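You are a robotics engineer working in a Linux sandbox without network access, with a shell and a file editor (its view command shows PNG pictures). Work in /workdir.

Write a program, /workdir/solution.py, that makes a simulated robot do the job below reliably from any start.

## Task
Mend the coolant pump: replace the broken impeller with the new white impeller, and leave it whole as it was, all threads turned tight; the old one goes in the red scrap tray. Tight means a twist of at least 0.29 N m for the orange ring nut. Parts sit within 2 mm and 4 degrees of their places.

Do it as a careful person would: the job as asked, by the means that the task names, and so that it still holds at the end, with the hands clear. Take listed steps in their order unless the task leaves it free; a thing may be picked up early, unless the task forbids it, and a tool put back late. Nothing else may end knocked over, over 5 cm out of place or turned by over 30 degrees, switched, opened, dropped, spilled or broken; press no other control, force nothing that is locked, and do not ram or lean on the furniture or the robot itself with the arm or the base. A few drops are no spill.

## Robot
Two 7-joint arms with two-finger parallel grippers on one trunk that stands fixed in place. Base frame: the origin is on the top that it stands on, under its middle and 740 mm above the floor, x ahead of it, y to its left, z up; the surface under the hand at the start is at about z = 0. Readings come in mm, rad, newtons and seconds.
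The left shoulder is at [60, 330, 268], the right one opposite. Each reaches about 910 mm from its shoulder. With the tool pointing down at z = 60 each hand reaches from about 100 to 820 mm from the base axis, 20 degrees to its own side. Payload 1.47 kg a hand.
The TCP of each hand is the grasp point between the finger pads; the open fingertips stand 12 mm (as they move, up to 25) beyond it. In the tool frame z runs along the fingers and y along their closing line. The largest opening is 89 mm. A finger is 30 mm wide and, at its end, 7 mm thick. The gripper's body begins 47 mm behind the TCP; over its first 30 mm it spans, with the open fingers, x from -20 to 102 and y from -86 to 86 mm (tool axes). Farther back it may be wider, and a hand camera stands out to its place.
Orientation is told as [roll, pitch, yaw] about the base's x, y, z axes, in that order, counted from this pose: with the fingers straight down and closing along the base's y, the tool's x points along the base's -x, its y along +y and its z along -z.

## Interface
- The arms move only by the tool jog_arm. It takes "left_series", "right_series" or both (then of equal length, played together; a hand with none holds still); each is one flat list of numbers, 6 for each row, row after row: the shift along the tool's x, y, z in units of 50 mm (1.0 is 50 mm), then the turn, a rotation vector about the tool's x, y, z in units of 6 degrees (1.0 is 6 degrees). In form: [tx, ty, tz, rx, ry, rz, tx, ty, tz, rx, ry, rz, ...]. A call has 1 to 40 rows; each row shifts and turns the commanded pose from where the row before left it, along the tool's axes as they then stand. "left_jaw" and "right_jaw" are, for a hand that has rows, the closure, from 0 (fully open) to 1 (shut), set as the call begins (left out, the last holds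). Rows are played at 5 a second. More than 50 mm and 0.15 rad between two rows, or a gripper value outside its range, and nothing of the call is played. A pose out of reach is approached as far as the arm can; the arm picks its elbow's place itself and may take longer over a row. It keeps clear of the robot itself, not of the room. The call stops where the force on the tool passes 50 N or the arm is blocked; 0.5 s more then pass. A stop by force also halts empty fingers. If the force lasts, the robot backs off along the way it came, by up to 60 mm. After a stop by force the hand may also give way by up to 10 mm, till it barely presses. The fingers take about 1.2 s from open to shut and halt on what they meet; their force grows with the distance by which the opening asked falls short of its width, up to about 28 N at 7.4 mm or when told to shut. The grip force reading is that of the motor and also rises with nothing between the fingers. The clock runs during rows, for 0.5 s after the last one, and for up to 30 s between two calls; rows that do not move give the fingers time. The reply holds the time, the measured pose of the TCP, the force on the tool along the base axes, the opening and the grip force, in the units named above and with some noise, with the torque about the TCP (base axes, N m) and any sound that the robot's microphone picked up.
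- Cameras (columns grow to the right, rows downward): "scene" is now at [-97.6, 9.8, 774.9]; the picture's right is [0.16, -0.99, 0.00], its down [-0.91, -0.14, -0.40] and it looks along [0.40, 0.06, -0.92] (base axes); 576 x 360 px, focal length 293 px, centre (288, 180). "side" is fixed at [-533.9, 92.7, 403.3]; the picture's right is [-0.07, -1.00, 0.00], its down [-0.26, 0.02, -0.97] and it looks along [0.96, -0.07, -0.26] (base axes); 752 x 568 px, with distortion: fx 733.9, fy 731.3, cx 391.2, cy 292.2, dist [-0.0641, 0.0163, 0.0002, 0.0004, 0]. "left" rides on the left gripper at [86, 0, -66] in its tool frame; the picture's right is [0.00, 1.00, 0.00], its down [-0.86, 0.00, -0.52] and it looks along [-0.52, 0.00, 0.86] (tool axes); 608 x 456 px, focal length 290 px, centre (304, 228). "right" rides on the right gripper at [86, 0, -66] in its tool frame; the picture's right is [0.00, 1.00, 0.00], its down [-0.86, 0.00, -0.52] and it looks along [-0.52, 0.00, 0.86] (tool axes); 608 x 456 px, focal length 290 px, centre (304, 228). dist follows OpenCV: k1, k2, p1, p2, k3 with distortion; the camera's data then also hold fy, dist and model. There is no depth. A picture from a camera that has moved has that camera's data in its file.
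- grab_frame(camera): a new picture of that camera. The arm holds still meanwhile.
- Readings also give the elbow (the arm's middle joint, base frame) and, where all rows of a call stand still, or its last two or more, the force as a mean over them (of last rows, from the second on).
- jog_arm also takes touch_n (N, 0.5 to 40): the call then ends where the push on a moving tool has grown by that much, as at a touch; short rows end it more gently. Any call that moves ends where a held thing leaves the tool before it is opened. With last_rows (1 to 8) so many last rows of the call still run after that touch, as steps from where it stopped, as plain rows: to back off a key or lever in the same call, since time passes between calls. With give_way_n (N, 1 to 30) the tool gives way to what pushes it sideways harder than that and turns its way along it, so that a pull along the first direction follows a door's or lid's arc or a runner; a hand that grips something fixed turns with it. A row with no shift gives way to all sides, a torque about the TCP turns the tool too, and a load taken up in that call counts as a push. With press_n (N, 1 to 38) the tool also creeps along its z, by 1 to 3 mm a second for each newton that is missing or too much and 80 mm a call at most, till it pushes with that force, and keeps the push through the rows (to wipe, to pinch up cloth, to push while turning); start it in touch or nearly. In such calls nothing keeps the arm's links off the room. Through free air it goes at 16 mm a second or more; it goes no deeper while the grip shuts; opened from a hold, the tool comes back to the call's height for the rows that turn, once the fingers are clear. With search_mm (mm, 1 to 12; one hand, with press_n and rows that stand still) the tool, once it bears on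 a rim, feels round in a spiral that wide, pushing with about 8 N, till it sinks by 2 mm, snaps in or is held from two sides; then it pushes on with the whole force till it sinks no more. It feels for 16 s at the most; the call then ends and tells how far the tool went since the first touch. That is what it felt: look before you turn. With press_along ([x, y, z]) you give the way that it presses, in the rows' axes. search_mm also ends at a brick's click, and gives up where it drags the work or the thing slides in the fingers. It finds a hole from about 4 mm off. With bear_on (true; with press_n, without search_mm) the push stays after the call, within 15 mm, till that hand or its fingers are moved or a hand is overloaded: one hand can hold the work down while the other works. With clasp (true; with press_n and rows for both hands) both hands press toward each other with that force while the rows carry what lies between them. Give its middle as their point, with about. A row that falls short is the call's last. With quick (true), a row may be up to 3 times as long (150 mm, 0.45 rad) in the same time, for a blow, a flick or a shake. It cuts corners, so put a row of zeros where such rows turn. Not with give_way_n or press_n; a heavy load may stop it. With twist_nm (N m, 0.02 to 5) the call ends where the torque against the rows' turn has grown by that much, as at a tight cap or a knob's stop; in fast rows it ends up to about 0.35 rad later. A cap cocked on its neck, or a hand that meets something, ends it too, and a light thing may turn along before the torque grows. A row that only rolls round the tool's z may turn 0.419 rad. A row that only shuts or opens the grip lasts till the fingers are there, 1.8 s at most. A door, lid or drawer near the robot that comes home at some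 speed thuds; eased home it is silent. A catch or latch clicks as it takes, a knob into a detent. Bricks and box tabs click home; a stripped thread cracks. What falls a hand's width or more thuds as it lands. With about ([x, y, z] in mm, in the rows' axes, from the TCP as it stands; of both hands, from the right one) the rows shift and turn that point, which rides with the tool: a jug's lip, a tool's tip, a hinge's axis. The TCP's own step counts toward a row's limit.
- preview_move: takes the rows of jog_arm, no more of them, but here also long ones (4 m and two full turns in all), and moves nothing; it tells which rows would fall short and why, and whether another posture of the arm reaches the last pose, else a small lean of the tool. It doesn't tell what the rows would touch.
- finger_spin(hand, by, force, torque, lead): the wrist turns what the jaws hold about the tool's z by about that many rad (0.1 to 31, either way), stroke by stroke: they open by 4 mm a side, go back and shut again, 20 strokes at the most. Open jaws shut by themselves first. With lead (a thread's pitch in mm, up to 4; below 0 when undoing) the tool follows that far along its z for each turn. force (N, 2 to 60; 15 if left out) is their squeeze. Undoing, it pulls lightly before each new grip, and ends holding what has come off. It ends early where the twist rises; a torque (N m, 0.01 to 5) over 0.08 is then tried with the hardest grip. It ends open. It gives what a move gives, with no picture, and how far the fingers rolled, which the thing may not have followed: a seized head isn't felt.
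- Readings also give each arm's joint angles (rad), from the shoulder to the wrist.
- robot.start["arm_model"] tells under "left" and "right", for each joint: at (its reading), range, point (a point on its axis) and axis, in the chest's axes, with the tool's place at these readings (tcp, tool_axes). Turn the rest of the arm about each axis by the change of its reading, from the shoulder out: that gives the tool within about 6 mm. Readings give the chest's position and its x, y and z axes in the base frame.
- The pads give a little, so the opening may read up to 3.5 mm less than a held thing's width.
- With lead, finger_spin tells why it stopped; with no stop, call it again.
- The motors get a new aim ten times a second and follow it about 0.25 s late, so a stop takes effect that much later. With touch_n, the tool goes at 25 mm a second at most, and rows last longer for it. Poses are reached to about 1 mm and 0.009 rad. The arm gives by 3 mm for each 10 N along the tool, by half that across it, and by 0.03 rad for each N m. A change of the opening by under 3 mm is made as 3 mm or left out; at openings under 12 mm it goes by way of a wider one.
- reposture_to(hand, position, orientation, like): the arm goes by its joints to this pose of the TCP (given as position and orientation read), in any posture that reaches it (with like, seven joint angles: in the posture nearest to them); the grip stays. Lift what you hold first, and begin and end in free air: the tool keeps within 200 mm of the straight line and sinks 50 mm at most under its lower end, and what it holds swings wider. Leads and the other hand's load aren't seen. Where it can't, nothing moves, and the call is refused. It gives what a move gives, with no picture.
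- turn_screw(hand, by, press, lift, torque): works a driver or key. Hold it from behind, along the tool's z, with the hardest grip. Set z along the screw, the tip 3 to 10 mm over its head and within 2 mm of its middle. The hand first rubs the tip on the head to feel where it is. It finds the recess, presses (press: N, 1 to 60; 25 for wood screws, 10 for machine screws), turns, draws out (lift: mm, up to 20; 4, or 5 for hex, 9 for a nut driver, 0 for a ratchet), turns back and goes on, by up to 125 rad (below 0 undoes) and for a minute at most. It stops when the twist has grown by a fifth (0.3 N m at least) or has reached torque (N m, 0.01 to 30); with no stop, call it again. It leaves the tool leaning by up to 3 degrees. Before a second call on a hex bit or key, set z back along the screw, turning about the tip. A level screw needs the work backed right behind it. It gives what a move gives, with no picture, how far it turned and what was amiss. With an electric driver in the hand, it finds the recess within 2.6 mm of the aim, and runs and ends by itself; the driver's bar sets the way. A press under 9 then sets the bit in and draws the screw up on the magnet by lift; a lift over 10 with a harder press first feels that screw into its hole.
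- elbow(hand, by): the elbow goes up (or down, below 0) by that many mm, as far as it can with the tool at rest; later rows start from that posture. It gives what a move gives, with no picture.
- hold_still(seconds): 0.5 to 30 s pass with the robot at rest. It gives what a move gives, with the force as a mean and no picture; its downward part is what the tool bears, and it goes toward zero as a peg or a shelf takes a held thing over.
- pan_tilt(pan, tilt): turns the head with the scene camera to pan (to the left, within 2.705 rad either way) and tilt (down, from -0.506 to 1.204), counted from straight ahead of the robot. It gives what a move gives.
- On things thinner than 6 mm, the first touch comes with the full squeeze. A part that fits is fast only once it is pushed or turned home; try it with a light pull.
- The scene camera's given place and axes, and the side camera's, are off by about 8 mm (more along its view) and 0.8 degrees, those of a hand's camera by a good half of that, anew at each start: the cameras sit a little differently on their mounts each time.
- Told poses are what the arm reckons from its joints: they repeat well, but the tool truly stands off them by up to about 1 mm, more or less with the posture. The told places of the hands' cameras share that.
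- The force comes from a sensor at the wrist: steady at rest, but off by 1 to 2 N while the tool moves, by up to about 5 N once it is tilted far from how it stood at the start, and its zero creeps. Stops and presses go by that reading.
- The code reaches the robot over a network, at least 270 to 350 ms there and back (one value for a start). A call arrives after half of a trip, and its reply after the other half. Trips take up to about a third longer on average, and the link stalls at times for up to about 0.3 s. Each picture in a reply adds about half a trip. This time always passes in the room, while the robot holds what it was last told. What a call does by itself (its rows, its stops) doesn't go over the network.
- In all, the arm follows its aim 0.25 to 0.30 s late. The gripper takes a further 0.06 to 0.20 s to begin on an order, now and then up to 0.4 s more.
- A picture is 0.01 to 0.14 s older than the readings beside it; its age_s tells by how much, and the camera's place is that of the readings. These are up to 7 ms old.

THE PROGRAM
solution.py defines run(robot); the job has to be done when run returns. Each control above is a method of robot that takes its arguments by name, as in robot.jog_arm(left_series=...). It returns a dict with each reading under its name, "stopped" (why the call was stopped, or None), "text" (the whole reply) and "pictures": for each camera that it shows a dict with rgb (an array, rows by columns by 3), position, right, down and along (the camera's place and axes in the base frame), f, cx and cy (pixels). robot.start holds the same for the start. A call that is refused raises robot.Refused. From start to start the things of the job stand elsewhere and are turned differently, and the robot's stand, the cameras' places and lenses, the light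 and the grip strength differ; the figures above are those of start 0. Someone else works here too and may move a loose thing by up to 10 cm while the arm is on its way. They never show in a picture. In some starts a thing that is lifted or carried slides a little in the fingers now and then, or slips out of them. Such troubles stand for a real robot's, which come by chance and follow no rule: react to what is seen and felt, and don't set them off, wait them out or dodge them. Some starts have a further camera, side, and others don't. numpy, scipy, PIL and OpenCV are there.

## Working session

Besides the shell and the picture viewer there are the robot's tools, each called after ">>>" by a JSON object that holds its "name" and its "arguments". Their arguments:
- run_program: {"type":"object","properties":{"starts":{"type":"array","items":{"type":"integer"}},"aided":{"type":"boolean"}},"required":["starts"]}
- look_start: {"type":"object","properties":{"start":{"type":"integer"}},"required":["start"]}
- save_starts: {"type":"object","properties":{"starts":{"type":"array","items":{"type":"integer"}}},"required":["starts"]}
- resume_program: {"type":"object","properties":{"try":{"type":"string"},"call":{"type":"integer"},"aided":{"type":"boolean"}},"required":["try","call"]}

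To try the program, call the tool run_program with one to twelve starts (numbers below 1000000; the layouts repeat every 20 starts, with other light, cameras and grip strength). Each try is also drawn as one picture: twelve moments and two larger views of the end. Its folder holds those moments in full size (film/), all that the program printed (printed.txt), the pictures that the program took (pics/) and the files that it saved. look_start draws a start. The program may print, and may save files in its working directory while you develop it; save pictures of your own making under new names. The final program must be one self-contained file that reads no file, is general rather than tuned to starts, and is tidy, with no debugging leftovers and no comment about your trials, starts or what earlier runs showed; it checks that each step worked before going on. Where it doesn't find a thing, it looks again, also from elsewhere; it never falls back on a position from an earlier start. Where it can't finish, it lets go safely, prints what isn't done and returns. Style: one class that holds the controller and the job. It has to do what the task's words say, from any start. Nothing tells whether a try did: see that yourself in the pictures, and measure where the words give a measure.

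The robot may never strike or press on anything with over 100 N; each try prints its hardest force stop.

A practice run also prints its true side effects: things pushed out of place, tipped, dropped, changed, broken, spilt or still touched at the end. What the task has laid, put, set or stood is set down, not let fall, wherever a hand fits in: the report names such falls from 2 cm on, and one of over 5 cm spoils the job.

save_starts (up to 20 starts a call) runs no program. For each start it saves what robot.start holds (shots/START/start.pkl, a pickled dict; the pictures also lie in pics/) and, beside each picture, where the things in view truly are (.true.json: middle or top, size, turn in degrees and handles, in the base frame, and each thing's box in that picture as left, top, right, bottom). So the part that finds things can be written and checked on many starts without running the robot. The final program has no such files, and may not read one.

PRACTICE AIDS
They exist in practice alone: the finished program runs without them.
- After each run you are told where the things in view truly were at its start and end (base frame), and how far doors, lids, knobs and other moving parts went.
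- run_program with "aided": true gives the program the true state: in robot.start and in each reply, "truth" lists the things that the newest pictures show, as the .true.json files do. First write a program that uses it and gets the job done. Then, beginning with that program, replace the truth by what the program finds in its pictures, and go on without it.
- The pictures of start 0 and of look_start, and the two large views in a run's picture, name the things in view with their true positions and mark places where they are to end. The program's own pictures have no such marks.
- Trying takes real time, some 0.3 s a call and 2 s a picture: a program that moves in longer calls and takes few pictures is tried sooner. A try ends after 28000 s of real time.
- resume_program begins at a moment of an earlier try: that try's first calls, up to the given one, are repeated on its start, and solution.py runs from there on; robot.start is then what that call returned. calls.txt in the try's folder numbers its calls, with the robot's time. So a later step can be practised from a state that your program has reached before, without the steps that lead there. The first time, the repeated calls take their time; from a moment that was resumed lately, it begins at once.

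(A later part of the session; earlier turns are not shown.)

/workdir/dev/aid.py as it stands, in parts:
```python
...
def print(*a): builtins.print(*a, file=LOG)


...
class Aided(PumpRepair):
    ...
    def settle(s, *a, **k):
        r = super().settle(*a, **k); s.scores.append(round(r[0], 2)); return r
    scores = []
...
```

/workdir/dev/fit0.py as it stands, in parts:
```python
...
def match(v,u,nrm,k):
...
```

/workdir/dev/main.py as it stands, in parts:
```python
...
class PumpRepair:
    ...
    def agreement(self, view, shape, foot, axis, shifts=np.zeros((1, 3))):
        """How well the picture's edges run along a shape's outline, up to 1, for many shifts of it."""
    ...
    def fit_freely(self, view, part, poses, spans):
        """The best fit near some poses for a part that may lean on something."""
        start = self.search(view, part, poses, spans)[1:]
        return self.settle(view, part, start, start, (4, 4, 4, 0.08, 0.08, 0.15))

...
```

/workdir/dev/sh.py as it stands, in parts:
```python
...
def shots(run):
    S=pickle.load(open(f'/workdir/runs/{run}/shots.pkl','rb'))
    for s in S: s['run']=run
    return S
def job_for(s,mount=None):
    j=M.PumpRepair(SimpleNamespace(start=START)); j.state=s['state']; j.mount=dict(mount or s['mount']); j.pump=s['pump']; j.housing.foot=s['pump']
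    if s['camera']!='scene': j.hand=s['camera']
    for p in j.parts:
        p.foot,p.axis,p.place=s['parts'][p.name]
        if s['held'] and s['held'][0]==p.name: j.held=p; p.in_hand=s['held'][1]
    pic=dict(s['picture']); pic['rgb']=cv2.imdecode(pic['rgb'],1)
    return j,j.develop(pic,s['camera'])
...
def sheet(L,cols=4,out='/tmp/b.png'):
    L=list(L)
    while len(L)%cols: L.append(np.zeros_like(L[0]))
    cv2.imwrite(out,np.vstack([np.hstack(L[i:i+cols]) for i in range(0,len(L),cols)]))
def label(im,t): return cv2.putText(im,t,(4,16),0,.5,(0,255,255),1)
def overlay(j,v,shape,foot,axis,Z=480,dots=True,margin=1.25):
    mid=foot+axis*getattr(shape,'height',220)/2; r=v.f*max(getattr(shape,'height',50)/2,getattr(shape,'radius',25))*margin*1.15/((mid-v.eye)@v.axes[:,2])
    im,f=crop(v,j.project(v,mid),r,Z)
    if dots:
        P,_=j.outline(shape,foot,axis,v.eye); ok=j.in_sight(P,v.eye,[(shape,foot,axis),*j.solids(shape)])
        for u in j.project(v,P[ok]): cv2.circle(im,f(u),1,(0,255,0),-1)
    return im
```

```bash
cd /workdir; sed -n 1,125p runs/014_start17/log.txt | cut -c1-170
```

```text
#0 t=0 == STEP find the pump and the tray
   #1 reposture_to t=3.8 left p=[475.1, 210.0, 871.2]
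   #2 reposture_to t=7.5 right p=[475.7, -210.2, 870.9]
#4 t=9 tray True [168. 164.   0.] 90 None
   #5 reposture_to t=15.2 right p=[186.0, -9.1, 340.6]
#7 t=18 travel right [167. -57. 215.] [-112.    0.] cpu 0.1
#17 t=28 mount [-3.21 -0.57 -2.98] [-3.2  -0.54  1.16] pump [169.42 -49.56   0.  ] [170.0, -50.0, 120.0]
#17 t=28 == STEP find the new impeller
#19 t=38 travel right [235. -50. 280.] [-179.    0.] cpu 0.3
#20 t=38 scan new impeller [np.float64(0.85)] mid [334. -80.  26.] tilt 0/0 err [-1.4  0.6 -0.6]
#22 t=41 travel right [334.  -4. 170.] [-180.    0.] cpu 0.3
#23 t=41 scan new impeller [np.float64(0.66)] mid [335. -80.  27.] tilt 0/0 err [-0.4  0.6 -0.4]
#23 t=41 == STEP bring the ring nut to the bench
#25 t=46 travel right [169. -50. 136.] [-179.    0.] cpu 0.2
#26 t=46 spot ring nut [np.float64(0.85)] mid [170. -49. 120.] tilt 0/0 err [-0.4  0.7  0.1]
#29 t=50 spot ring nut [np.float64(0.89)] mid [170. -49. 120.] tilt 0/0 err [-0.   0.6 -0. ]
#37 t=64 roll 5.80 stop=False z 137.7 F [ 2.9 -1.2  0.1] T -0.03
#43 t=80 roll 5.80 stop=False z 140.3 F [ 3.6  0.1 -0.2] T -0.05
#49 t=95 roll 5.80 stop=False z 141.9 F [ 3.   0.2 -0.9] T -0.03
#55 t=106 roll 2.75 stop=False z 142.4 F [ 2.9  0.5 -0.2] T 0.0
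#60 t=116 travel right [278.  47.  25.] [-10.   0.] cpu 0.6
#61 t=116 load ring nut [np.float64(0.92), np.float64(0.32)] slid [-1.  -0.1  5.3] mid [280.  47.  34.] tilt 1/0 err [-0.1 -0.1 -0. ]
#65 t=123 high -0.2 F [ 0.2 -0.2  0.5]
#68 t=127 spot ring nut [np.float64(0.94)] mid [277.  48.   9.] tilt 0/0 err [-0.9  0.5 -0.2]
#68 t=127 == STEP bring the inlet cover to the bench
#70 t=132 travel right [169. -50. 153.] [-10.   0.] cpu 0.3
#71 t=132 spot inlet cover [np.float64(0.86)] mid [169. -50. 134.] tilt 0/0 err [-0.8  0.3 -0.6]
#74 t=137 spot inlet cover [np.float64(0.79)] mid [169. -50. 134.] tilt 0/0 err [-0.8  0.3 -0.8]
#76 t=140 closed inlet cover 22.4 [ 0.18  0.   39.49] F [0.  0.  0.2]
#80 t=148 travel right [293. 152.  39.] [-10.  -0.] cpu 0.5
#81 t=148 load inlet cover [np.float64(0.7), np.float64(0.7)] slid [-0.8 -0.2 -0.2] mid [293. 152.  51.] tilt 1/1 err [ 0.3  0.  -0.8]
#85 t=156 high -0.1 F [0.1 0.  0.3]
#88 t=159 spot inlet cover [np.float64(0.8)] mid [292. 153.  20.] tilt 0/0 err [-0.1  0.8 -0.5]
#88 t=159 == STEP bring the broken impeller to the tray
#90 t=166 travel right [169. -50. 147.] [50.  0.] cpu 0.5
#91 t=166 spot broken impeller [np.float64(0.6), np.float64(0.52)] mid [170. -50. 110.] tilt 0/0 err [-0.4  0.3 -0.7]
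#94 t=170 spot broken impeller [np.float64(0.61), np.float64(0.61)] mid [170. -50. 111.] tilt 0/0 err [-0.4  0.5 -0.4]
#96 t=174 closed broken impeller 12.7 [-0.45  0.   63.82] F [-0.2  0.   0.1]
#100 t=180 travel right [170. 171.  68.] [20.  0.] cpu 0.1
#101 t=180 load broken impeller [np.float64(0.73), np.float64(0.73)] slid [-0.2 -0.3  0.1] mid [170. 171. 135.] tilt 0/1 err [ 0.9  0.  -0. ]
#101 t=180 tray True [172. 172.   0.] 90 ([170.0, 170.0, 15.0], -90.0)
#105 t=189 high -0.1 F [ 0.2 -0.1  0.7]
#108 t=193 spot broken impeller [np.float64(0.7)] mid [171. 173.  30.] tilt 0/0 err [-0.1  0.6 -0.7]
#108 t=193 == STEP bring the new impeller to the pump
#110 t=200 travel right [335. -80.  63.] [-40.   0.] cpu 0.7
#111 t=200 spot new impeller [np.float64(0.71)] mid [334. -80.  27.] tilt 0/0 err [-0.5  1.2 -0.4]
#114 t=205 spot new impeller [np.float64(0.7)] mid [334. -80.  27.] tilt 0/0 err [-0.8  1.1 -0.3]
#116 t=209 closed new impeller 12.7 [ 0.48 -0.   63.39] F [-0.1  0.   0. ]
#120 t=215 travel right [170. -50. 147.] [-40.   0.] cpu 0.1
#121 t=215 load new impeller [np.float64(0.69), np.float64(0.69)] slid [-0.4 -0.3 -0.4] mid [169. -49. 166.] tilt 0/1 err [-0.8  0.8  0.8]
#125 t=224 high 0.7 F [-0.1 -0.2  0.4]
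#125 t=224 high 0.7 F [-0.1 -0.2  0.4]
#128 t=227 spot new impeller [np.float64(0.69)] mid [170. -49. 110.] tilt 0/0 err [-0.4  0.7 -0.9]
#128 t=227 == STEP bring the inlet cover to the pump
#130 t=233 travel right [292. 153.  39.] [-40.   0.] cpu 0.4
#131 t=233 spot inlet cover [np.float64(0.83)] mid [292. 153.  21.] tilt 0/0 err [-0.1  0.6 -0.5]
#134 t=238 spot inlet cover [np.float64(0.74)] mid [292. 153.  20.] tilt 0/0 err [-0.2  0.6 -0.5]
#136 t=242 closed inlet cover 22.4 [ 0.55 -0.   39.41] F [-0.1  0.1  0.1]
#140 t=248 travel right [170. -50. 153.] [-40.  -0.] cpu 0.1
#141 t=248 load inlet cover [np.float64(0.76), np.float64(0.24)] slid [-0.9 -0.1  4.9] mid [171. -51. 172.] tilt 1/0 err [ 0.  -0.3 -0.5]
#145 t=257 high -0.3 F [-0.1 -0.3  0.3]
#145 t=257 high -0.3 F [-0.1 -0.3  0.3]
#148 t=260 spot inlet cover [np.float64(0.87)] mid [169. -50. 134.] tilt 0/0 err [-0.8  0.3 -0.8]
#148 t=260 == STEP bring the ring nut to the pump
#150 t=265 travel right [277.  48.  25.] [-10.   0.] cpu 0.4
#151 t=265 spot ring nut [np.float64(0.95)] mid [277.  48.   9.] tilt 0/0 err [-0.7  0.8 -0.4]
#154 t=271 spot ring nut [np.float64(0.93)] mid [277.  48.   9.] tilt 0/0 err [-0.7  0.6 -0.2]
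#156 t=275 closed ring nut 58.0 [-0.47 -0.   25.22] F [-0.2 -0.1  0. ]
#160 t=282 travel right [169. -50. 142.] [21.  0.] cpu 0.1
#161 t=282 load ring nut [np.float64(0.83), np.float64(0.83)] slid [-0.8 -0.  -0.5] mid [170. -49. 183.] tilt 1/0 err [ 1.   0.  -0.7]
#165 t=290 high 1.7 F [ 0.1 -0.3  0.2]
#165 t=290 high 1.7 F [ 0.1 -0.3  0.2]
#168 t=293 spot ring nut [np.float64(0.82)] mid [169. -50. 126.] tilt 0/0 err [-0.6  0.4 -0.2]
#168 t=293 == STEP screw the ring nut tight
#170 t=297 travel right [169. -50. 142.] [20.  0.] cpu 0.0
#171 t=297 spot ring nut [np.float64(0.82)] mid [169. -50. 126.] tilt 0/0 err [-0.6  0.5 -0. ]
#174 t=301 spot ring nut [np.float64(0.75)] mid [169. -50. 126.] tilt 0/0 err [-0.6  0.3 -0. ]
#182 t=314 roll -5.80 stop=False z 140.0 F [ 0.1  0.  -0.1] T 0.0
#189 t=330 roll -5.80 stop=False z 138.8 F [ 3.8  0.4 -0.1] T 0.05
#196 t=346 roll -4.65 stop=False z 136.8 F [ 5.3 -3.6  1.6] T 0.02
#197 t=349 roll -1.15 stop=False z 136.2 F [ 2.6 -3.3  1.7] T 0.04
   #204 jog_arm: stopped in row 17 (right hand): the torque grew by the amount asked; the commanded pose is now the measured one
#204 t=364 roll -5.00 stop=True z 136.1 F [-0.7  1.7  0.1] T -0.13
#206 t=365 spot ring nut [np.float64(0.89)] mid [169. -49. 120.] tilt 0/0 err [-0.5  0.9 -0. ]
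#233 t=397 TIGHTEN False [0.0, 0.2, 0.23, 0.33, 0.23, 0.57, 0.63, 0.1, 0.77, 0.43, 0.31]
   #240 jog_arm: stopped in row 3 (right hand): the torque grew by the amount asked; the commanded pose is now the measured one
#240 t=406 roll -5.00 stop=True z 136.2 F [-0.1 -0.1  0. ] T -0.17
#242 t=408 spot ring nut [np.float64(0.86)] mid [169. -50. 120.] tilt 0/0 err [-0.7  0.3 -0.2]
#269 t=441 TIGHTEN False [0.0, 0.29, 0.5, 0.52, 0.21, 0.34, 0.18, 0.16, 0.25, -0.08, -0.1]
   #276 jog_arm: stopped in row 2 (right hand): the torque grew by the amount asked; the commanded pose is now the measured one
#276 t=450 roll -5.00 stop=True z 135.1 F [-0.2 -2.6 -0.1] T -0.43
#278 t=451 spot ring nut [np.float64(0.85)] mid [169. -50. 120.] tilt 0/0 err [-0.5  0.5  0. ]
#305 t=486 TIGHTEN False [0.0, 0.01, 0.44, 0.45, 0.34, 0.25, 0.18, 0.33, 0.18, 0.0, -0.03]
Mishap: the ring nut does not come home.
#308 t=490 == STEP bring the ring nut to the bench
#310 t=493 travel right [169. -50. 136.] [10.  0.] cpu 0.0
#311 t=493 spot ring nut [np.float64(0.82)] mid [169. -50. 120.] tilt 0/0 err [-0.7  0.5 -0.3]
#314 t=497 spot ring nut [np.float64(0.79)] mid [169. -50. 120.] tilt 0/0 err [-0.7  0.3 -0.1]
#322 t=513 roll 6.00 stop=False z 137.6 F [ 1.6 -0.8  1.4] T -0.03
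#328 t=528 roll 6.00 stop=False z 140.6 F [ 0.2 -0.1 -0.1] T -0.02
#334 t=543 roll 6.00 stop=False z 142.2 F [ 3.1  0.2 -0.4] T 0.0
#340 t=554 roll 2.57 stop=False z 142.4 F [ 1.  -0.2  0. ] T 0.0
#345 t=564 travel right [278.  47.  25.] [-4.  0.] cpu 0.6
#346 t=564 load ring nut [np.float64(0.92), np.float64(0.93)] slid [-0.3 -0.1  0.2] mid [277.  47.  39.] tilt 0/0 err [-0.6  0.3 -0.1]
#350 t=572 high 0.2 F [-0.4 -0.1  0.4]
#353 t=575 spot ring nut [np.float64(0.94)] mid [277.  47.   9.] tilt 0/0 err [-0.4  0.2 -0.4]
#353 t=575 == STEP bring the inlet cover to the pump
#355 t=581 travel right [169. -50. 153.] [-4.  0.] cpu 0.5
#356 t=581 spot inlet cover [np.float64(0.84)] mid [169. -49. 134.] tilt 0/0 err [-0.8  0.8 -0.7]
#359 t=586 spot inlet cover [np.float64(0.79)] mid [169. -49. 134.] tilt 0/0 err [-0.8  0.8 -0.9]
#361 t=589 closed inlet cover 22.4 [ 0.23  0.   38.68] F [-0.1 -1.2  0.4]
#365 t=594 travel right [170. -50. 153.] [-4.  0.] cpu 0.1
#366 t=594 load inlet cover [np.float64(0.69), np.float64(0.68)] slid [-1.  -0.1 -0.3] mid [171. -50. 177.] tilt 0/0 err [-0.2 -0.1 -0.2]
#371 t=602 load inlet cover [np.float64(0.74), np.float64(0.74)] slid [-0.1  0.1  0.1] mid [170. -50. 138.] tilt 0/1 err [-0.3  0.2 -0.4]
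#371 t=602 high 3.0 F [-0.2  0.2 -0.2]
   #372 jog_arm: the right tool went since the first touch: [-0.4, -1.2, -0.5]
#372 t=620 high -1.0 F [-2.3  1.8  5.2]
#375 t=624 spot inlet cover [np.float64(0.86)] mid [170. -50. 134.] tilt 0/0 err [-0.4  1.  -0.7]
#375 t=624 == STEP bring the ring nut to the pump
#377 t=631 travel right [277.  47.  25.] [-7.  0.] cpu 0.7
#378 t=631 spot ring nut [np.float64(0.95)] mid [277.  47.   9.] tilt 0/0 err [-0.2  0.2 -0.2]
#381 t=636 spot ring nut [np.float64(0.93)] mid [276.  47.   9.] tilt 0/0 err [-0.6  0.4 -0.2]
#383 t=640 closed ring nut 57.6 [-0.64 -0.   25.72] F [-0.2  0.   0.1]
#387 t=647 travel right [169. -50. 143.] [-7.  0.] cpu 0.1
#388 t=647 load ring nut [np.float64(0.87), np.float64(0.87)] slid [-0.4 -0.1 -0.1] mid [170. -51. 183.] tilt 0/0 err [-0.2 -0.6 -0.3]
```

```bash
cd /workdir; for s in 5 6 9; do echo "--- $s"; tail -n 22 runs/014_start$s/log.txt | cut -c1-190; done
```

```text
--- 5
#145 t=258 spot FAILED new impeller [np.float64(0.02), np.float64(0.02)] mid [-80. -76.  27.] tilt 0/0 err [-135.5   16.5   -0.3]
Mishap: the new impeller is not where it was.
#145 t=258 == STEP find the new impeller
#147 t=262 travel right [-195.  -90.  280.] [62.  0.] cpu 0.1
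#148 t=262 scan new impeller [np.float64(0.56), np.float64(0.62)] mid [-14.  78.  17.] tilt 121/0 err [-68.7 171.1  -9.7]
#148 t=262 travel right NONE cpu 0.3
#148 t=262 == STEP bring the new impeller to the pump
#148 t=262 travel right NONE cpu 0.0
Mishap: there is no clear way to the new impeller.
#148 t=262 == STEP bring the new impeller to the pump
#148 t=262 travel right NONE cpu 0.0
Mishap: there is no clear way to the new impeller.
#148 t=262 == STEP bring the new impeller to the pump
#148 t=262 travel right NONE cpu 0.0
Mishap: there is no clear way to the new impeller.
#148 t=262 == STEP bring the new impeller to the pump
#148 t=262 travel right NONE cpu 0.0
Mishap: there is no clear way to the new impeller.
#148 t=262 == STEP bring the new impeller to the pump
   #151 reposture_to t=277.6 right p=[475.3, -209.6, 870.7]
Could not bring the new impeller to the pump. Not done: the new impeller is not set in the pump; the inlet cover is not set in the pump; the ring nut is not set in the pump; the ring nut is 
cpu 35.968762224
--- 6
#104 t=177 spot broken impeller [np.float64(0.31), np.float64(0.77)] mid [162. -18. 135.] tilt 17/0 err [ 6.  -3.9 23.6]
#107 t=181 spot broken impeller [np.float64(0.38), np.float64(0.73)] mid [157. -15. 123.] tilt 17/0 err [ 1.4 -1.2 12.3]
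Mishap: the broken impeller has moved.
#109 t=184 == STEP bring the broken impeller to the tray
#111 t=188 travel left [161. -17. 161.] [149.   0.] cpu 0.1
#112 t=188 spot broken impeller [np.float64(0.38), np.float64(0.77)] mid [158. -17. 127.] tilt 15/0 err [ 2.5 -2.7 16. ]
#115 t=192 spot broken impeller [np.float64(0.4), np.float64(0.66)] mid [160. -16. 125.] tilt 14/0 err [ 4.  -2.2 13.9]
Mishap: the fingers missed the broken impeller.
#120 t=200 == STEP bring the broken impeller to the tray
#122 t=204 travel left [163. -18. 162.] [149.   0.] cpu 0.1
#123 t=204 spot broken impeller [np.float64(0.47), np.float64(0.75)] mid [163. -19. 132.] tilt 14/0 err [ 6.9 -4.6 21.4]
#126 t=208 spot broken impeller [np.float64(0.39), np.float64(0.73)] mid [160. -17. 124.] tilt 15/0 err [ 4.  -2.6 13.4]
Mishap: the broken impeller has moved.
#128 t=211 == STEP bring the broken impeller to the tray
#130 t=215 travel left [163. -19. 162.] [149.   0.] cpu 0.2
#131 t=215 spot broken impeller [np.float64(0.36), np.float64(0.77)] mid [162. -18. 131.] tilt 14/0 err [ 6.1 -4.3 20.3]
#134 t=219 spot broken impeller [np.float64(0.39), np.float64(0.71)] mid [157. -15. 121.] tilt 15/0 err [ 1.4 -1.5 10.4]
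Mishap: the broken impeller has moved.
#136 t=222 == STEP bring the broken impeller to the tray
   #139 reposture_to t=227.4 left p=[475.5, 208.4, 870.4]
Could not bring the broken impeller to the tray. Not done: the broken impeller is not set in the tray; the new impeller is not set in the pump; the inlet cover is not set in the pump; the ri
cpu 28.241864309
--- 9
#105 t=188 spot broken impeller [np.float64(0.34), np.float64(0.67)] mid [175.   1. 124.] tilt 14/0 err [ 4.5  1.  12.7]
Mishap: the broken impeller has moved.
#107 t=191 == STEP bring the broken impeller to the tray
#109 t=195 travel right [178.   0. 161.] [166.   0.] cpu 0.2
#110 t=195 spot broken impeller [np.float64(0.46), np.float64(0.78)] mid [176.   0. 129.] tilt 14/0 err [ 6.4  0.4 17.5]
#113 t=199 spot broken impeller [np.float64(0.36), np.float64(0.66)] mid [173.   1. 122.] tilt 15/0 err [ 3.1  1.2 11.2]
Mishap: the broken impeller has moved.
#115 t=202 == STEP bring the broken impeller to the tray
#117 t=207 travel right [177.   1. 160.] [166.   0.] cpu 0.2
#118 t=207 spot broken impeller [np.float64(0.45), np.float64(0.78)] mid [174.   1. 126.] tilt 14/0 err [ 3.8  0.9 14.7]
#121 t=211 spot broken impeller [np.float64(0.45), np.float64(0.62)] mid [174.   1. 123.] tilt 14/0 err [ 4.4  0.9 12.4]
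   #123 jog_arm: stopped in row 1 (right hand): the held thing left the tool; the commanded pose is now the measured one
Mishap: the arm was held up: stopped in row 1 (right hand): the held thing left the tool; the commanded pose is now the measured one.
#126 t=219 == STEP bring the broken impeller to the tray
#128 t=224 travel right [178.   0. 161.] [166.   0.] cpu 0.1
#129 t=224 spot broken impeller [np.float64(0.46), np.float64(0.75)] mid [178.  -0. 130.] tilt 14/0 err [ 7.7 -0.3 19.2]
#132 t=228 spot broken impeller [np.float64(0.36), np.float64(0.68)] mid [174.   1. 123.] tilt 15/0 err [ 4.   0.7 12.3]
Mishap: the broken impeller has moved.
#134 t=231 == STEP bring the broken impeller to the tray
   #137 reposture_to t=236.0 right p=[474.9, -209.2, 870.8]
Could not bring the broken impeller to the tray. Not done: the broken impeller is not set in the tray; the new impeller is not set in the pump; the inlet cover is not set in the pump; the ri
cpu 22.639342331
```

```bash
cd /workdir; sed -i 's/round(r\[0\], 2))/round(float(r[0]), 2))/' dev/aid.py; sed -i 's/np.float64(\([-0-9.]*\))/\1/g' runs/014_*/log.txt; python3 - <<'EOF'
import glob,re,numpy as np
for f in sorted(glob.glob('runs/014_*/log.txt')):
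    L=[np.array(eval(l.split('False' if 'False' in l else 'True')[1])) for l in open(f) if 'TIGHTEN' in l]
    if L: print(f[9:16],'peaks',[round(float((l[1:]-l[0]).max()),2) for l in L[:12]]); print('     ',L[0].tolist())
EOF
grep -h -i "sound\|crack\|heard" runs/014_*/log.txt | cut -c1-150 | sort | uniq -c | sort -rn | head -5; grep -n "scan\|STEP\|Mishap" runs/014_start5/log.txt | head -32 | cut -c1-150
```

```text
start12 peaks [0.68, 0.64, 0.74, 0.64, 0.55, 0.55, 0.67, 0.68, 0.49, 0.77, 0.61, 0.62]
      [-0.01, 0.25, 0.18, 0.25, 0.49, 0.29, 0.03, -0.02, -0.12, 0.17, 0.67]
start13 peaks [0.4, 0.58, 0.51, 0.53, 0.4, 0.4, 0.74, 0.49, 0.79, 0.64, 0.55, 0.54]
      [0.0, 0.28, 0.27, 0.26, -0.14, 0.25, 0.36, 0.4, 0.04, -0.17, 0.15]
start14 peaks [0.6, 0.48, 0.49, 0.62, 0.47, 0.63, 0.74, 0.64, 0.57, 0.73, 0.58, 0.54]
      [0.0, 0.28, 0.3, 0.25, 0.31, 0.6, 0.44, 0.47, 0.2, 0.21, 0.1]
start15 peaks [0.71, 0.57, 0.49, 0.75, 0.55, 0.54, 0.86, 0.52, 0.58, 0.51, 0.49, 0.47]
      [0.01, 0.08, 0.17, 0.16, 0.3, 0.34, 0.53, 0.3, 0.72, 0.62, 0.33]
start16 peaks [0.67, 0.39, 0.59, 0.54, 0.5, 0.44, 0.72, 0.51, 0.43, 0.66, 0.61, 0.5]
      [0.0, 0.15, 0.24, 0.44, 0.33, 0.67, 0.34, 0.29, 0.45, 0.24, 0.11]
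start17 peaks [0.77, 0.52, 0.45, 0.51, 0.45, 0.59, 0.48, 0.49, 0.51, 0.84, 0.55, 0.57]
      [0.0, 0.2, 0.23, 0.33, 0.23, 0.57, 0.63, 0.1, 0.77, 0.43, 0.31]
start18 peaks [0.53, 0.5, 0.68, 0.57, 0.47, 0.57, 0.73, 0.54, 0.59, 0.56, 0.44, 0.59]
      [-0.02, 0.25, 0.31, 0.28, 0.22, 0.51, 0.5, 0.34, -0.1, 0.4, 0.24]
start19 peaks [0.9, 0.52, 0.56, 0.81, 0.68, 0.72, 0.74, 0.58, 0.65, 0.63, 0.52, 0.65]
      [0.0, 0.22, 0.37, 0.42, 0.36, -0.06, 0.25, 0.9, 0.21, 0.46, 0.01]
start8/ peaks [0.66, 0.68, 0.48, 0.37, 0.57, 0.45, 0.41, 0.54, 0.62, 0.48, 0.47, 0.58]
      [0.0, -0.01, 0.28, 0.17, 0.16, 0.32, 0.49, 0.36, 0.04, 0.34, 0.66]
      1    #61 jog_arm: heard: thud / stopped in row 10 (left hand): the held thing left the tool; the commanded pose is now the measured one
1:#0 t=0 == STEP find the pump and the tray
8:#17 t=30 == STEP find the new impeller
10:#20 t=33 scan new impeller [0.51] mid [ 54. -94.  26.] tilt 0/0 err [-1.3 -1.2 -0.6]
12:#23 t=39 scan new impeller [0.48] none; true ([55.0, -93.0, 27.0], 0)
14:#26 t=44 scan new impeller [0.52] none; true ([55.0, -93.0, 27.0], 0)
16:#29 t=50 scan new impeller [] none; true ([55.0, -93.0, 27.0], 0)
18:#32 t=56 scan new impeller [] none; true ([55.0, -93.0, 27.0], 0)
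20:#35 t=60 scan new impeller [0.32, 0.32] none; true ([55.0, -93.0, 27.0], 0)
22:#38 t=64 scan new impeller [0.34, 0.59] none; true ([55.0, -93.0, 27.0], 0)
26:#41 t=71 scan new impeller [0.47] mid [-80. -76.  27.] tilt 0/0 err [-135.5   16.5   -0.3]
28:#41 t=71 == STEP bring the ring nut to the bench
40:#86 t=159 == STEP bring the inlet cover to the bench
49:#106 t=192 == STEP bring the broken impeller to the tray
59:#126 t=227 == STEP bring the new impeller to the pump
66:Mishap: the new impeller is not where it was.
67:#145 t=258 == STEP find the new impeller
69:#148 t=262 scan new impeller [0.56, 0.62] mid [-14.  78.  17.] tilt 121/0 err [-68.7 171.1  -9.7]
71:#148 t=262 == STEP bring the new impeller to the pump
73:Mishap: there is no clear way to the new impeller.
74:#148 t=262 == STEP bring the new impeller to the pump
76:Mishap: there is no clear way to the new impeller.
77:#148 t=262 == STEP bring the new impeller to the pump
79:Mishap: there is no clear way to the new impeller.
80:#148 t=262 == STEP bring the new impeller to the pump
82:Mishap: there is no clear way to the new impeller.
83:#148 t=262 == STEP bring the new impeller to the pump
```

```bash
cd /workdir; cat > /tmp/v.py <<'EOF'
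import sys; sys.path.insert(0,'/workdir/dev')
from sh import *
L=[]
for run in ['014_start6','014_start9','014_start17']:
    S=[s for s in shots(run) if 'reach_for' in s['by'] and s['parts']['inlet cover'][2]=='bench' and s['parts']['broken impeller'][2]=='pump'][:2]
    for s in S:
        j,v=job_for(s); p=j.old; foot=j.pump+84*M.UP
        L.append(label(overlay(j,v,p,foot,M.UP,400,True,1.5),f"{run} {s['n']} {j.agreement(v,p,foot,M.UP)[0]:.2f}"))
        sc=j.fit_freely(v,p,[(foot,M.UP)],(12,12,16)); L.append(label(overlay(j,v,p,*sc[1:],400,True,1.2),f"free {sc[0]:.2f}"))
sheet(L,4)
EOF
python3 /tmp/v.py
```

```text
(no output)
```

View /tmp/b.png

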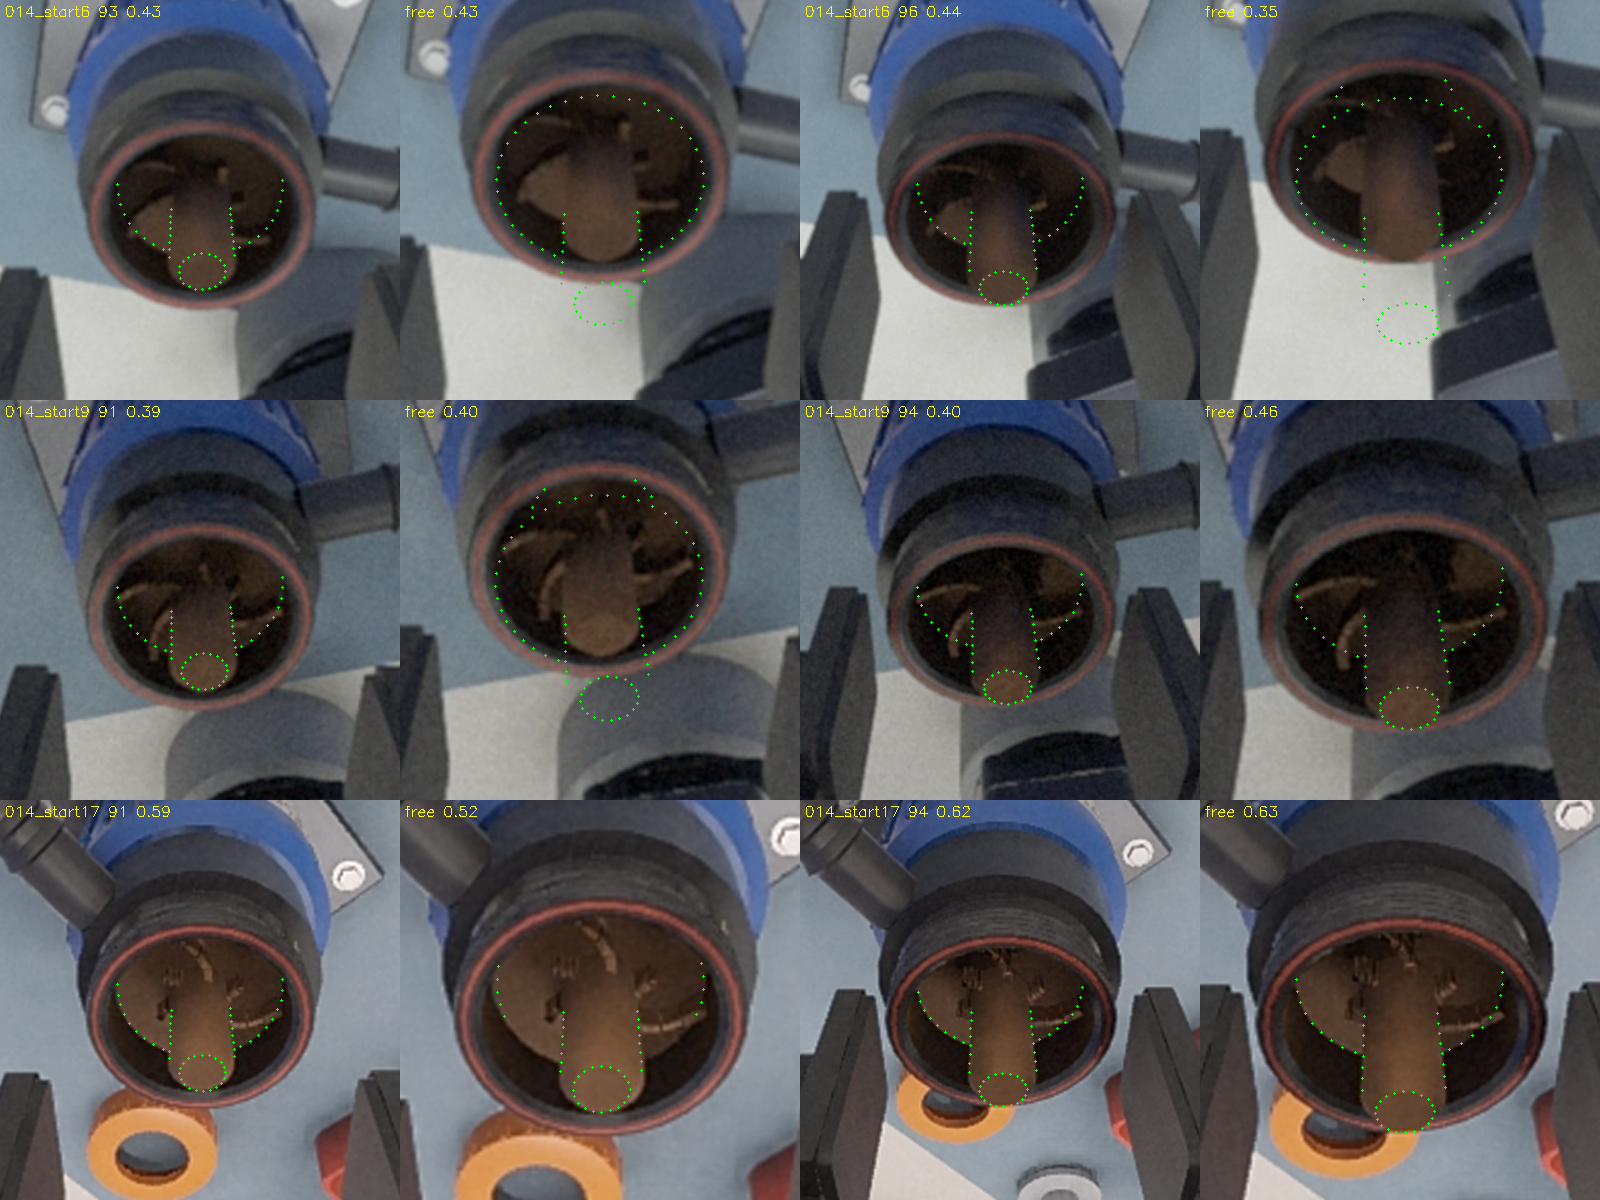

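```bash
cd /workdir; cat > /tmp/v.py <<'EOF'
import sys; sys.path.insert(0,'/workdir/dev')
from sh import *
L=[]
S=[s for s in shots('014_start5') if 'follow_up' in s['by']]
for s in S[:3]:
    j,v=job_for(s); p=j.new; foot=np.array([55,-93,0.])
    L.append(label(overlay(j,v,p,foot,M.UP,400,False,1.5),f"{s['n']} {j.agreement(v,p,foot,M.UP)[0]:.2f} noise {v.noise:.4f}"))
s=S[7]; j,v=job_for(s); L.append(label(overlay(j,v,j.new,np.array([-80,-76,0.]),M.UP,400,True,2.5),f"{s['n']}"))
sheet(L,4)
import glob,re
R={}
for f in glob.glob('runs/014_*/log.txt'):
    for l in open(f):
        m=re.match(r'#\d+ t=\d+ (spot|load|scan) (\w+ \w+) (\[.*?\]) .*mid \[(.*?)\] .*err \[(.*?)\]',l)
        if m and np.abs(np.array(m[5].split(),float)).max()<2.5:
            z=float(m[4].split()[2]); R.setdefault((m[1],m[2],'high' if z>100 else 'low'),[]).append(max(eval(m[3])))
for k in sorted(R): print(k,len(R[k]),np.percentile(R[k],[0,5,50,100]))
EOF
python3 /tmp/v.py
```

```text
('load', 'broken impeller', 'high') 10 [0.66 0.69 0.74 0.83]
('load', 'inlet cover', 'high') 106 [0.52 0.57 0.69 0.87]
('load', 'inlet cover', 'low') 12 [0.62 0.63 0.71 0.87]
('load', 'new impeller', 'high') 10 [0.63 0.63 0.74 0.79]
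('load', 'ring nut', 'high') 83 [0.72 0.81 0.87 0.94]
('load', 'ring nut', 'low') 75 [0.83 0.9  0.92 0.94]
('scan', 'inlet cover', 'low') 2 [0.91 0.91 0.93 0.94]
('scan', 'new impeller', 'low') 21 [0.51 0.56 0.74 0.95]
('scan', 'ring nut', 'low') 6 [0.95 0.95 0.96 0.96]
('spot', 'broken impeller', 'high') 22 [0.43 0.44 0.64 0.73]
('spot', 'broken impeller', 'low') 10 [0.63 0.66 0.72 0.81]
('spot', 'inlet cover', 'high') 219 [0.67 0.74 0.81 0.94]
('spot', 'inlet cover', 'low') 32 [0.65 0.7  0.83 0.94]
('spot', 'new impeller', 'high') 9 [0.46 0.47 0.64 0.69]
('spot', 'new impeller', 'low') 18 [0.57 0.57 0.71 0.79]
('spot', 'ring nut', 'high') 564 [0.75 0.8  0.88 0.95]
('spot', 'ring nut', 'low') 216 [0.85 0.91 0.94 0.97]
```

View /tmp/b.png

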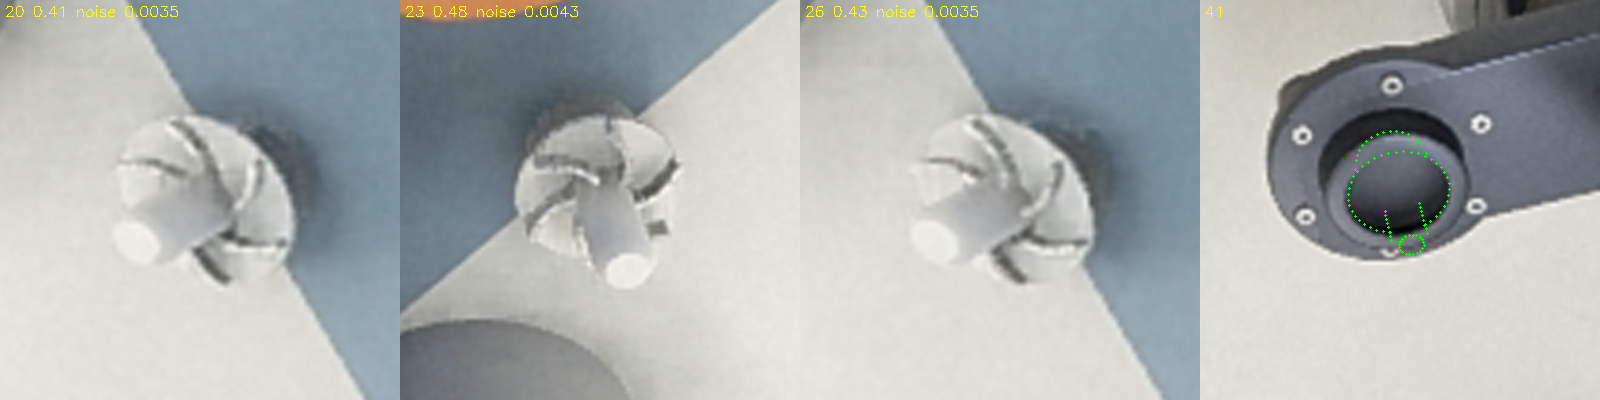

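```bash
cd /workdir; for s in 10 12 15; do grep -h "TORQUE\|stop \|orange" runs/013_start$s/log.txt | head -10 | cut -c1-150; echo; done; grep -h "stop=True" runs/014_start1[2-5]/log.txt | head -8 | cut -c1-120; for s in 12 17 18; do grep -h -A3 "STEP bring the ring nut to the bench" runs/014_start$s/log.txt | grep -c spot; done; python3 - <<'EOF'
import sys; sys.path.insert(0,'/workdir/dev')
from sh import *
for run in ('014_start17','014_start12','014_start18'):
    S=shots(run); print(run,[(s['n'],s['truth']['orange ring nut']['yaw']) for s in S if 'orange ring nut' in s['truth'] and s['truth']['orange ring nut']['centre'][2]==120][4:22], S[-1]['state']['left_grip_force'], max(s['state'][s['camera']+'_grip_force'] for s in S[1:]))
EOF
```

```text
#33 t=54 TORQUE closed [-0.09  0.    0.  ] [3.3 0.6 0. ] yaw 151.4 22.3 57.6
#34 t=57 stop True [-0.21 -0.02  0.12]
#35 t=59 TORQUE 0.4 [-0.11 -0.01 -0.1 ] [ 1.3 -1.6  0.2] yaw 145.7 21.4 57.2
#36 t=60 stop True [ 0.02  0.15 -0.18]
#37 t=61 TORQUE 0.15 [ 0.05 -0.1   0.05] [-0.6  1.7  2.1] yaw 145.5 22.1 57.2
#38 t=63 stop True [ 0.1   0.01 -0.17]
#39 t=64 TORQUE 0.15 [-0.02 -0.05 -0.17] [-0.6  1.8  2.2] yaw 145.2 22.3 57.2
#41 t=67 TORQUE open [ 0.04  0.   -0.01] [ 0.2 -0.4  0. ] yaw 145.7 0.0 77.8
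#42 t=67 {'name': 'orange ring nut', 'centre': [226.0, 57.0, 120.0], 'size': [58.0, 58.0, 18.0], 'yaw': -137.0, 'tilt': 0, 'foot_top_z': [111.0, 129.0

#33 t=51 TORQUE closed [0.   0.05 0.  ] [0.2 0.1 0.6] yaw 138.3 27.8 58.1
#34 t=52 stop True [-0.01  0.11  0.04]
#35 t=54 TORQUE 0.4 [ 0.09  0.09 -0.12] [-0.3  0.1  0.9] yaw 136.8 27.2 58.1
#36 t=55 stop True [ 0.02 -0.07 -0.11]
#37 t=56 TORQUE 0.15 [ 0.04 -0.02 -0.08] [-0.3 -0.1  0.7] yaw 136.7 27.1 58.1
#38 t=57 stop True [ 0.07 -0.06 -0.08]
#39 t=58 TORQUE 0.15 [ 0.05 -0.03 -0.06] [-0.3 -0.4  0.3] yaw 136.6 27.8 58.1
#41 t=61 TORQUE open [ 0.04 -0.02 -0.01] [-0.2 -0.3  0.3] yaw 136.6 0.1 78.0
#42 t=61 {'name': 'orange ring nut', 'centre': [156.0, -14.0, 120.0], 'size': [58.0, 58.0, 18.0], 'yaw': -137.0, 'tilt': 0, 'foot_top_z': [111.0, 129.

#33 t=54 TORQUE closed [-0.08 -0.12  0.08] [-0.1  0.6  0.2] yaw -81.9 27.2 57.1
#34 t=56 stop True [-0.03 -0.06 -0.25]
#35 t=58 TORQUE 0.4 [ 0.01 -0.12  0.02] [-0.4 -0.2  0.4] yaw -83.1 27.0 57.1
#36 t=59 stop True [ 0.05 -0.04 -0.02]
#37 t=60 TORQUE 0.15 [-0.04 -0.18 -0.01] [-0.3 -0.1  0.3] yaw -83.1 26.6 57.1
#38 t=62 stop True [ 0.03 -0.07 -0.04]
#39 t=63 TORQUE 0.15 [ 0.03 -0.13 -0.08] [-0.5 -0.1  0.5] yaw -83.3 26.9 57.1
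#41 t=66 TORQUE open [-0.01 -0.01  0.01] [-0.1  0.1  0.2] yaw -83.3 0.1 77.5
#42 t=66 {'name': 'orange ring nut', 'centre': [170.0, -50.0, 120.0], 'size': [58.0, 58.0, 18.0], 'yaw': -92.0, 'tilt': 0, 'foot_top_z': [111.0, 129.0

#204 t=348 roll -5.00 stop=True z 136.2 F [0.  1.7 0.4] T -0.26
#240 t=389 roll -5.00 stop=True z 135.5 F [1.5 1.  0.3] T -0.22
#276 t=428 roll -5.00 stop=True z 135.8 F [ 0.6 -2.2  0.5] T -0.55
#431 t=695 roll -5.00 stop=True z 135.9 F [-0.1  1.7  0.3] T -0.23
#467 t=737 roll -5.00 stop=True z 136.3 F [ 2.5 -0.4  0.3] T -0.32
#503 t=776 roll -5.00 stop=True z 135.8 F [ 1.4 -3.9  0.2] T -0.39
#656 t=1028 roll -5.00 stop=True z 135.8 F [ 0.5  1.6 -0.1] T -0.08
#692 t=1069 roll -5.00 stop=True z 135.9 F [ 0.9 -1.9  0.1] T -0.19
15
16
16
014_start17 [(17, -90.0), (20, -90.0), (23, -90.0), (26, -90.0), (29, -90.0), (206, -66.0), (242, -79.0), (278, -80.0), (311, -81.0), (314, -81.0), (435, -110.0), (471, -121.0), (507, -122.0), (540, -122.0), (543, -122.0), (662, -98.0), (698, -107.0), (734, -107.0)] 0.1 28.4
014_start12 [(17, -135.0), (20, -135.0), (23, -135.0), (26, -135.0), (29, -135.0), (206, -119.0), (242, -130.0), (278, -133.0), (311, -134.0), (314, -134.0), (433, -172.0), (469, 178.0), (505, 174.0), (538, 173.0), (541, 173.0), (658, -142.0), (694, -154.0), (730, -156.0)] 0.1 28.8
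014_start18 [(17, -90.0), (20, -90.0), (23, -90.0), (26, -90.0), (29, -90.0), (211, -97.0), (247, -107.0), (283, -110.0), (316, -111.0), (319, -111.0), (436, -135.0), (472, -149.0), (508, -150.0), (541, -151.0), (544, -151.0), (662, -155.0), (698, -172.0), (734, -173.0)] 0.1 24.3
```

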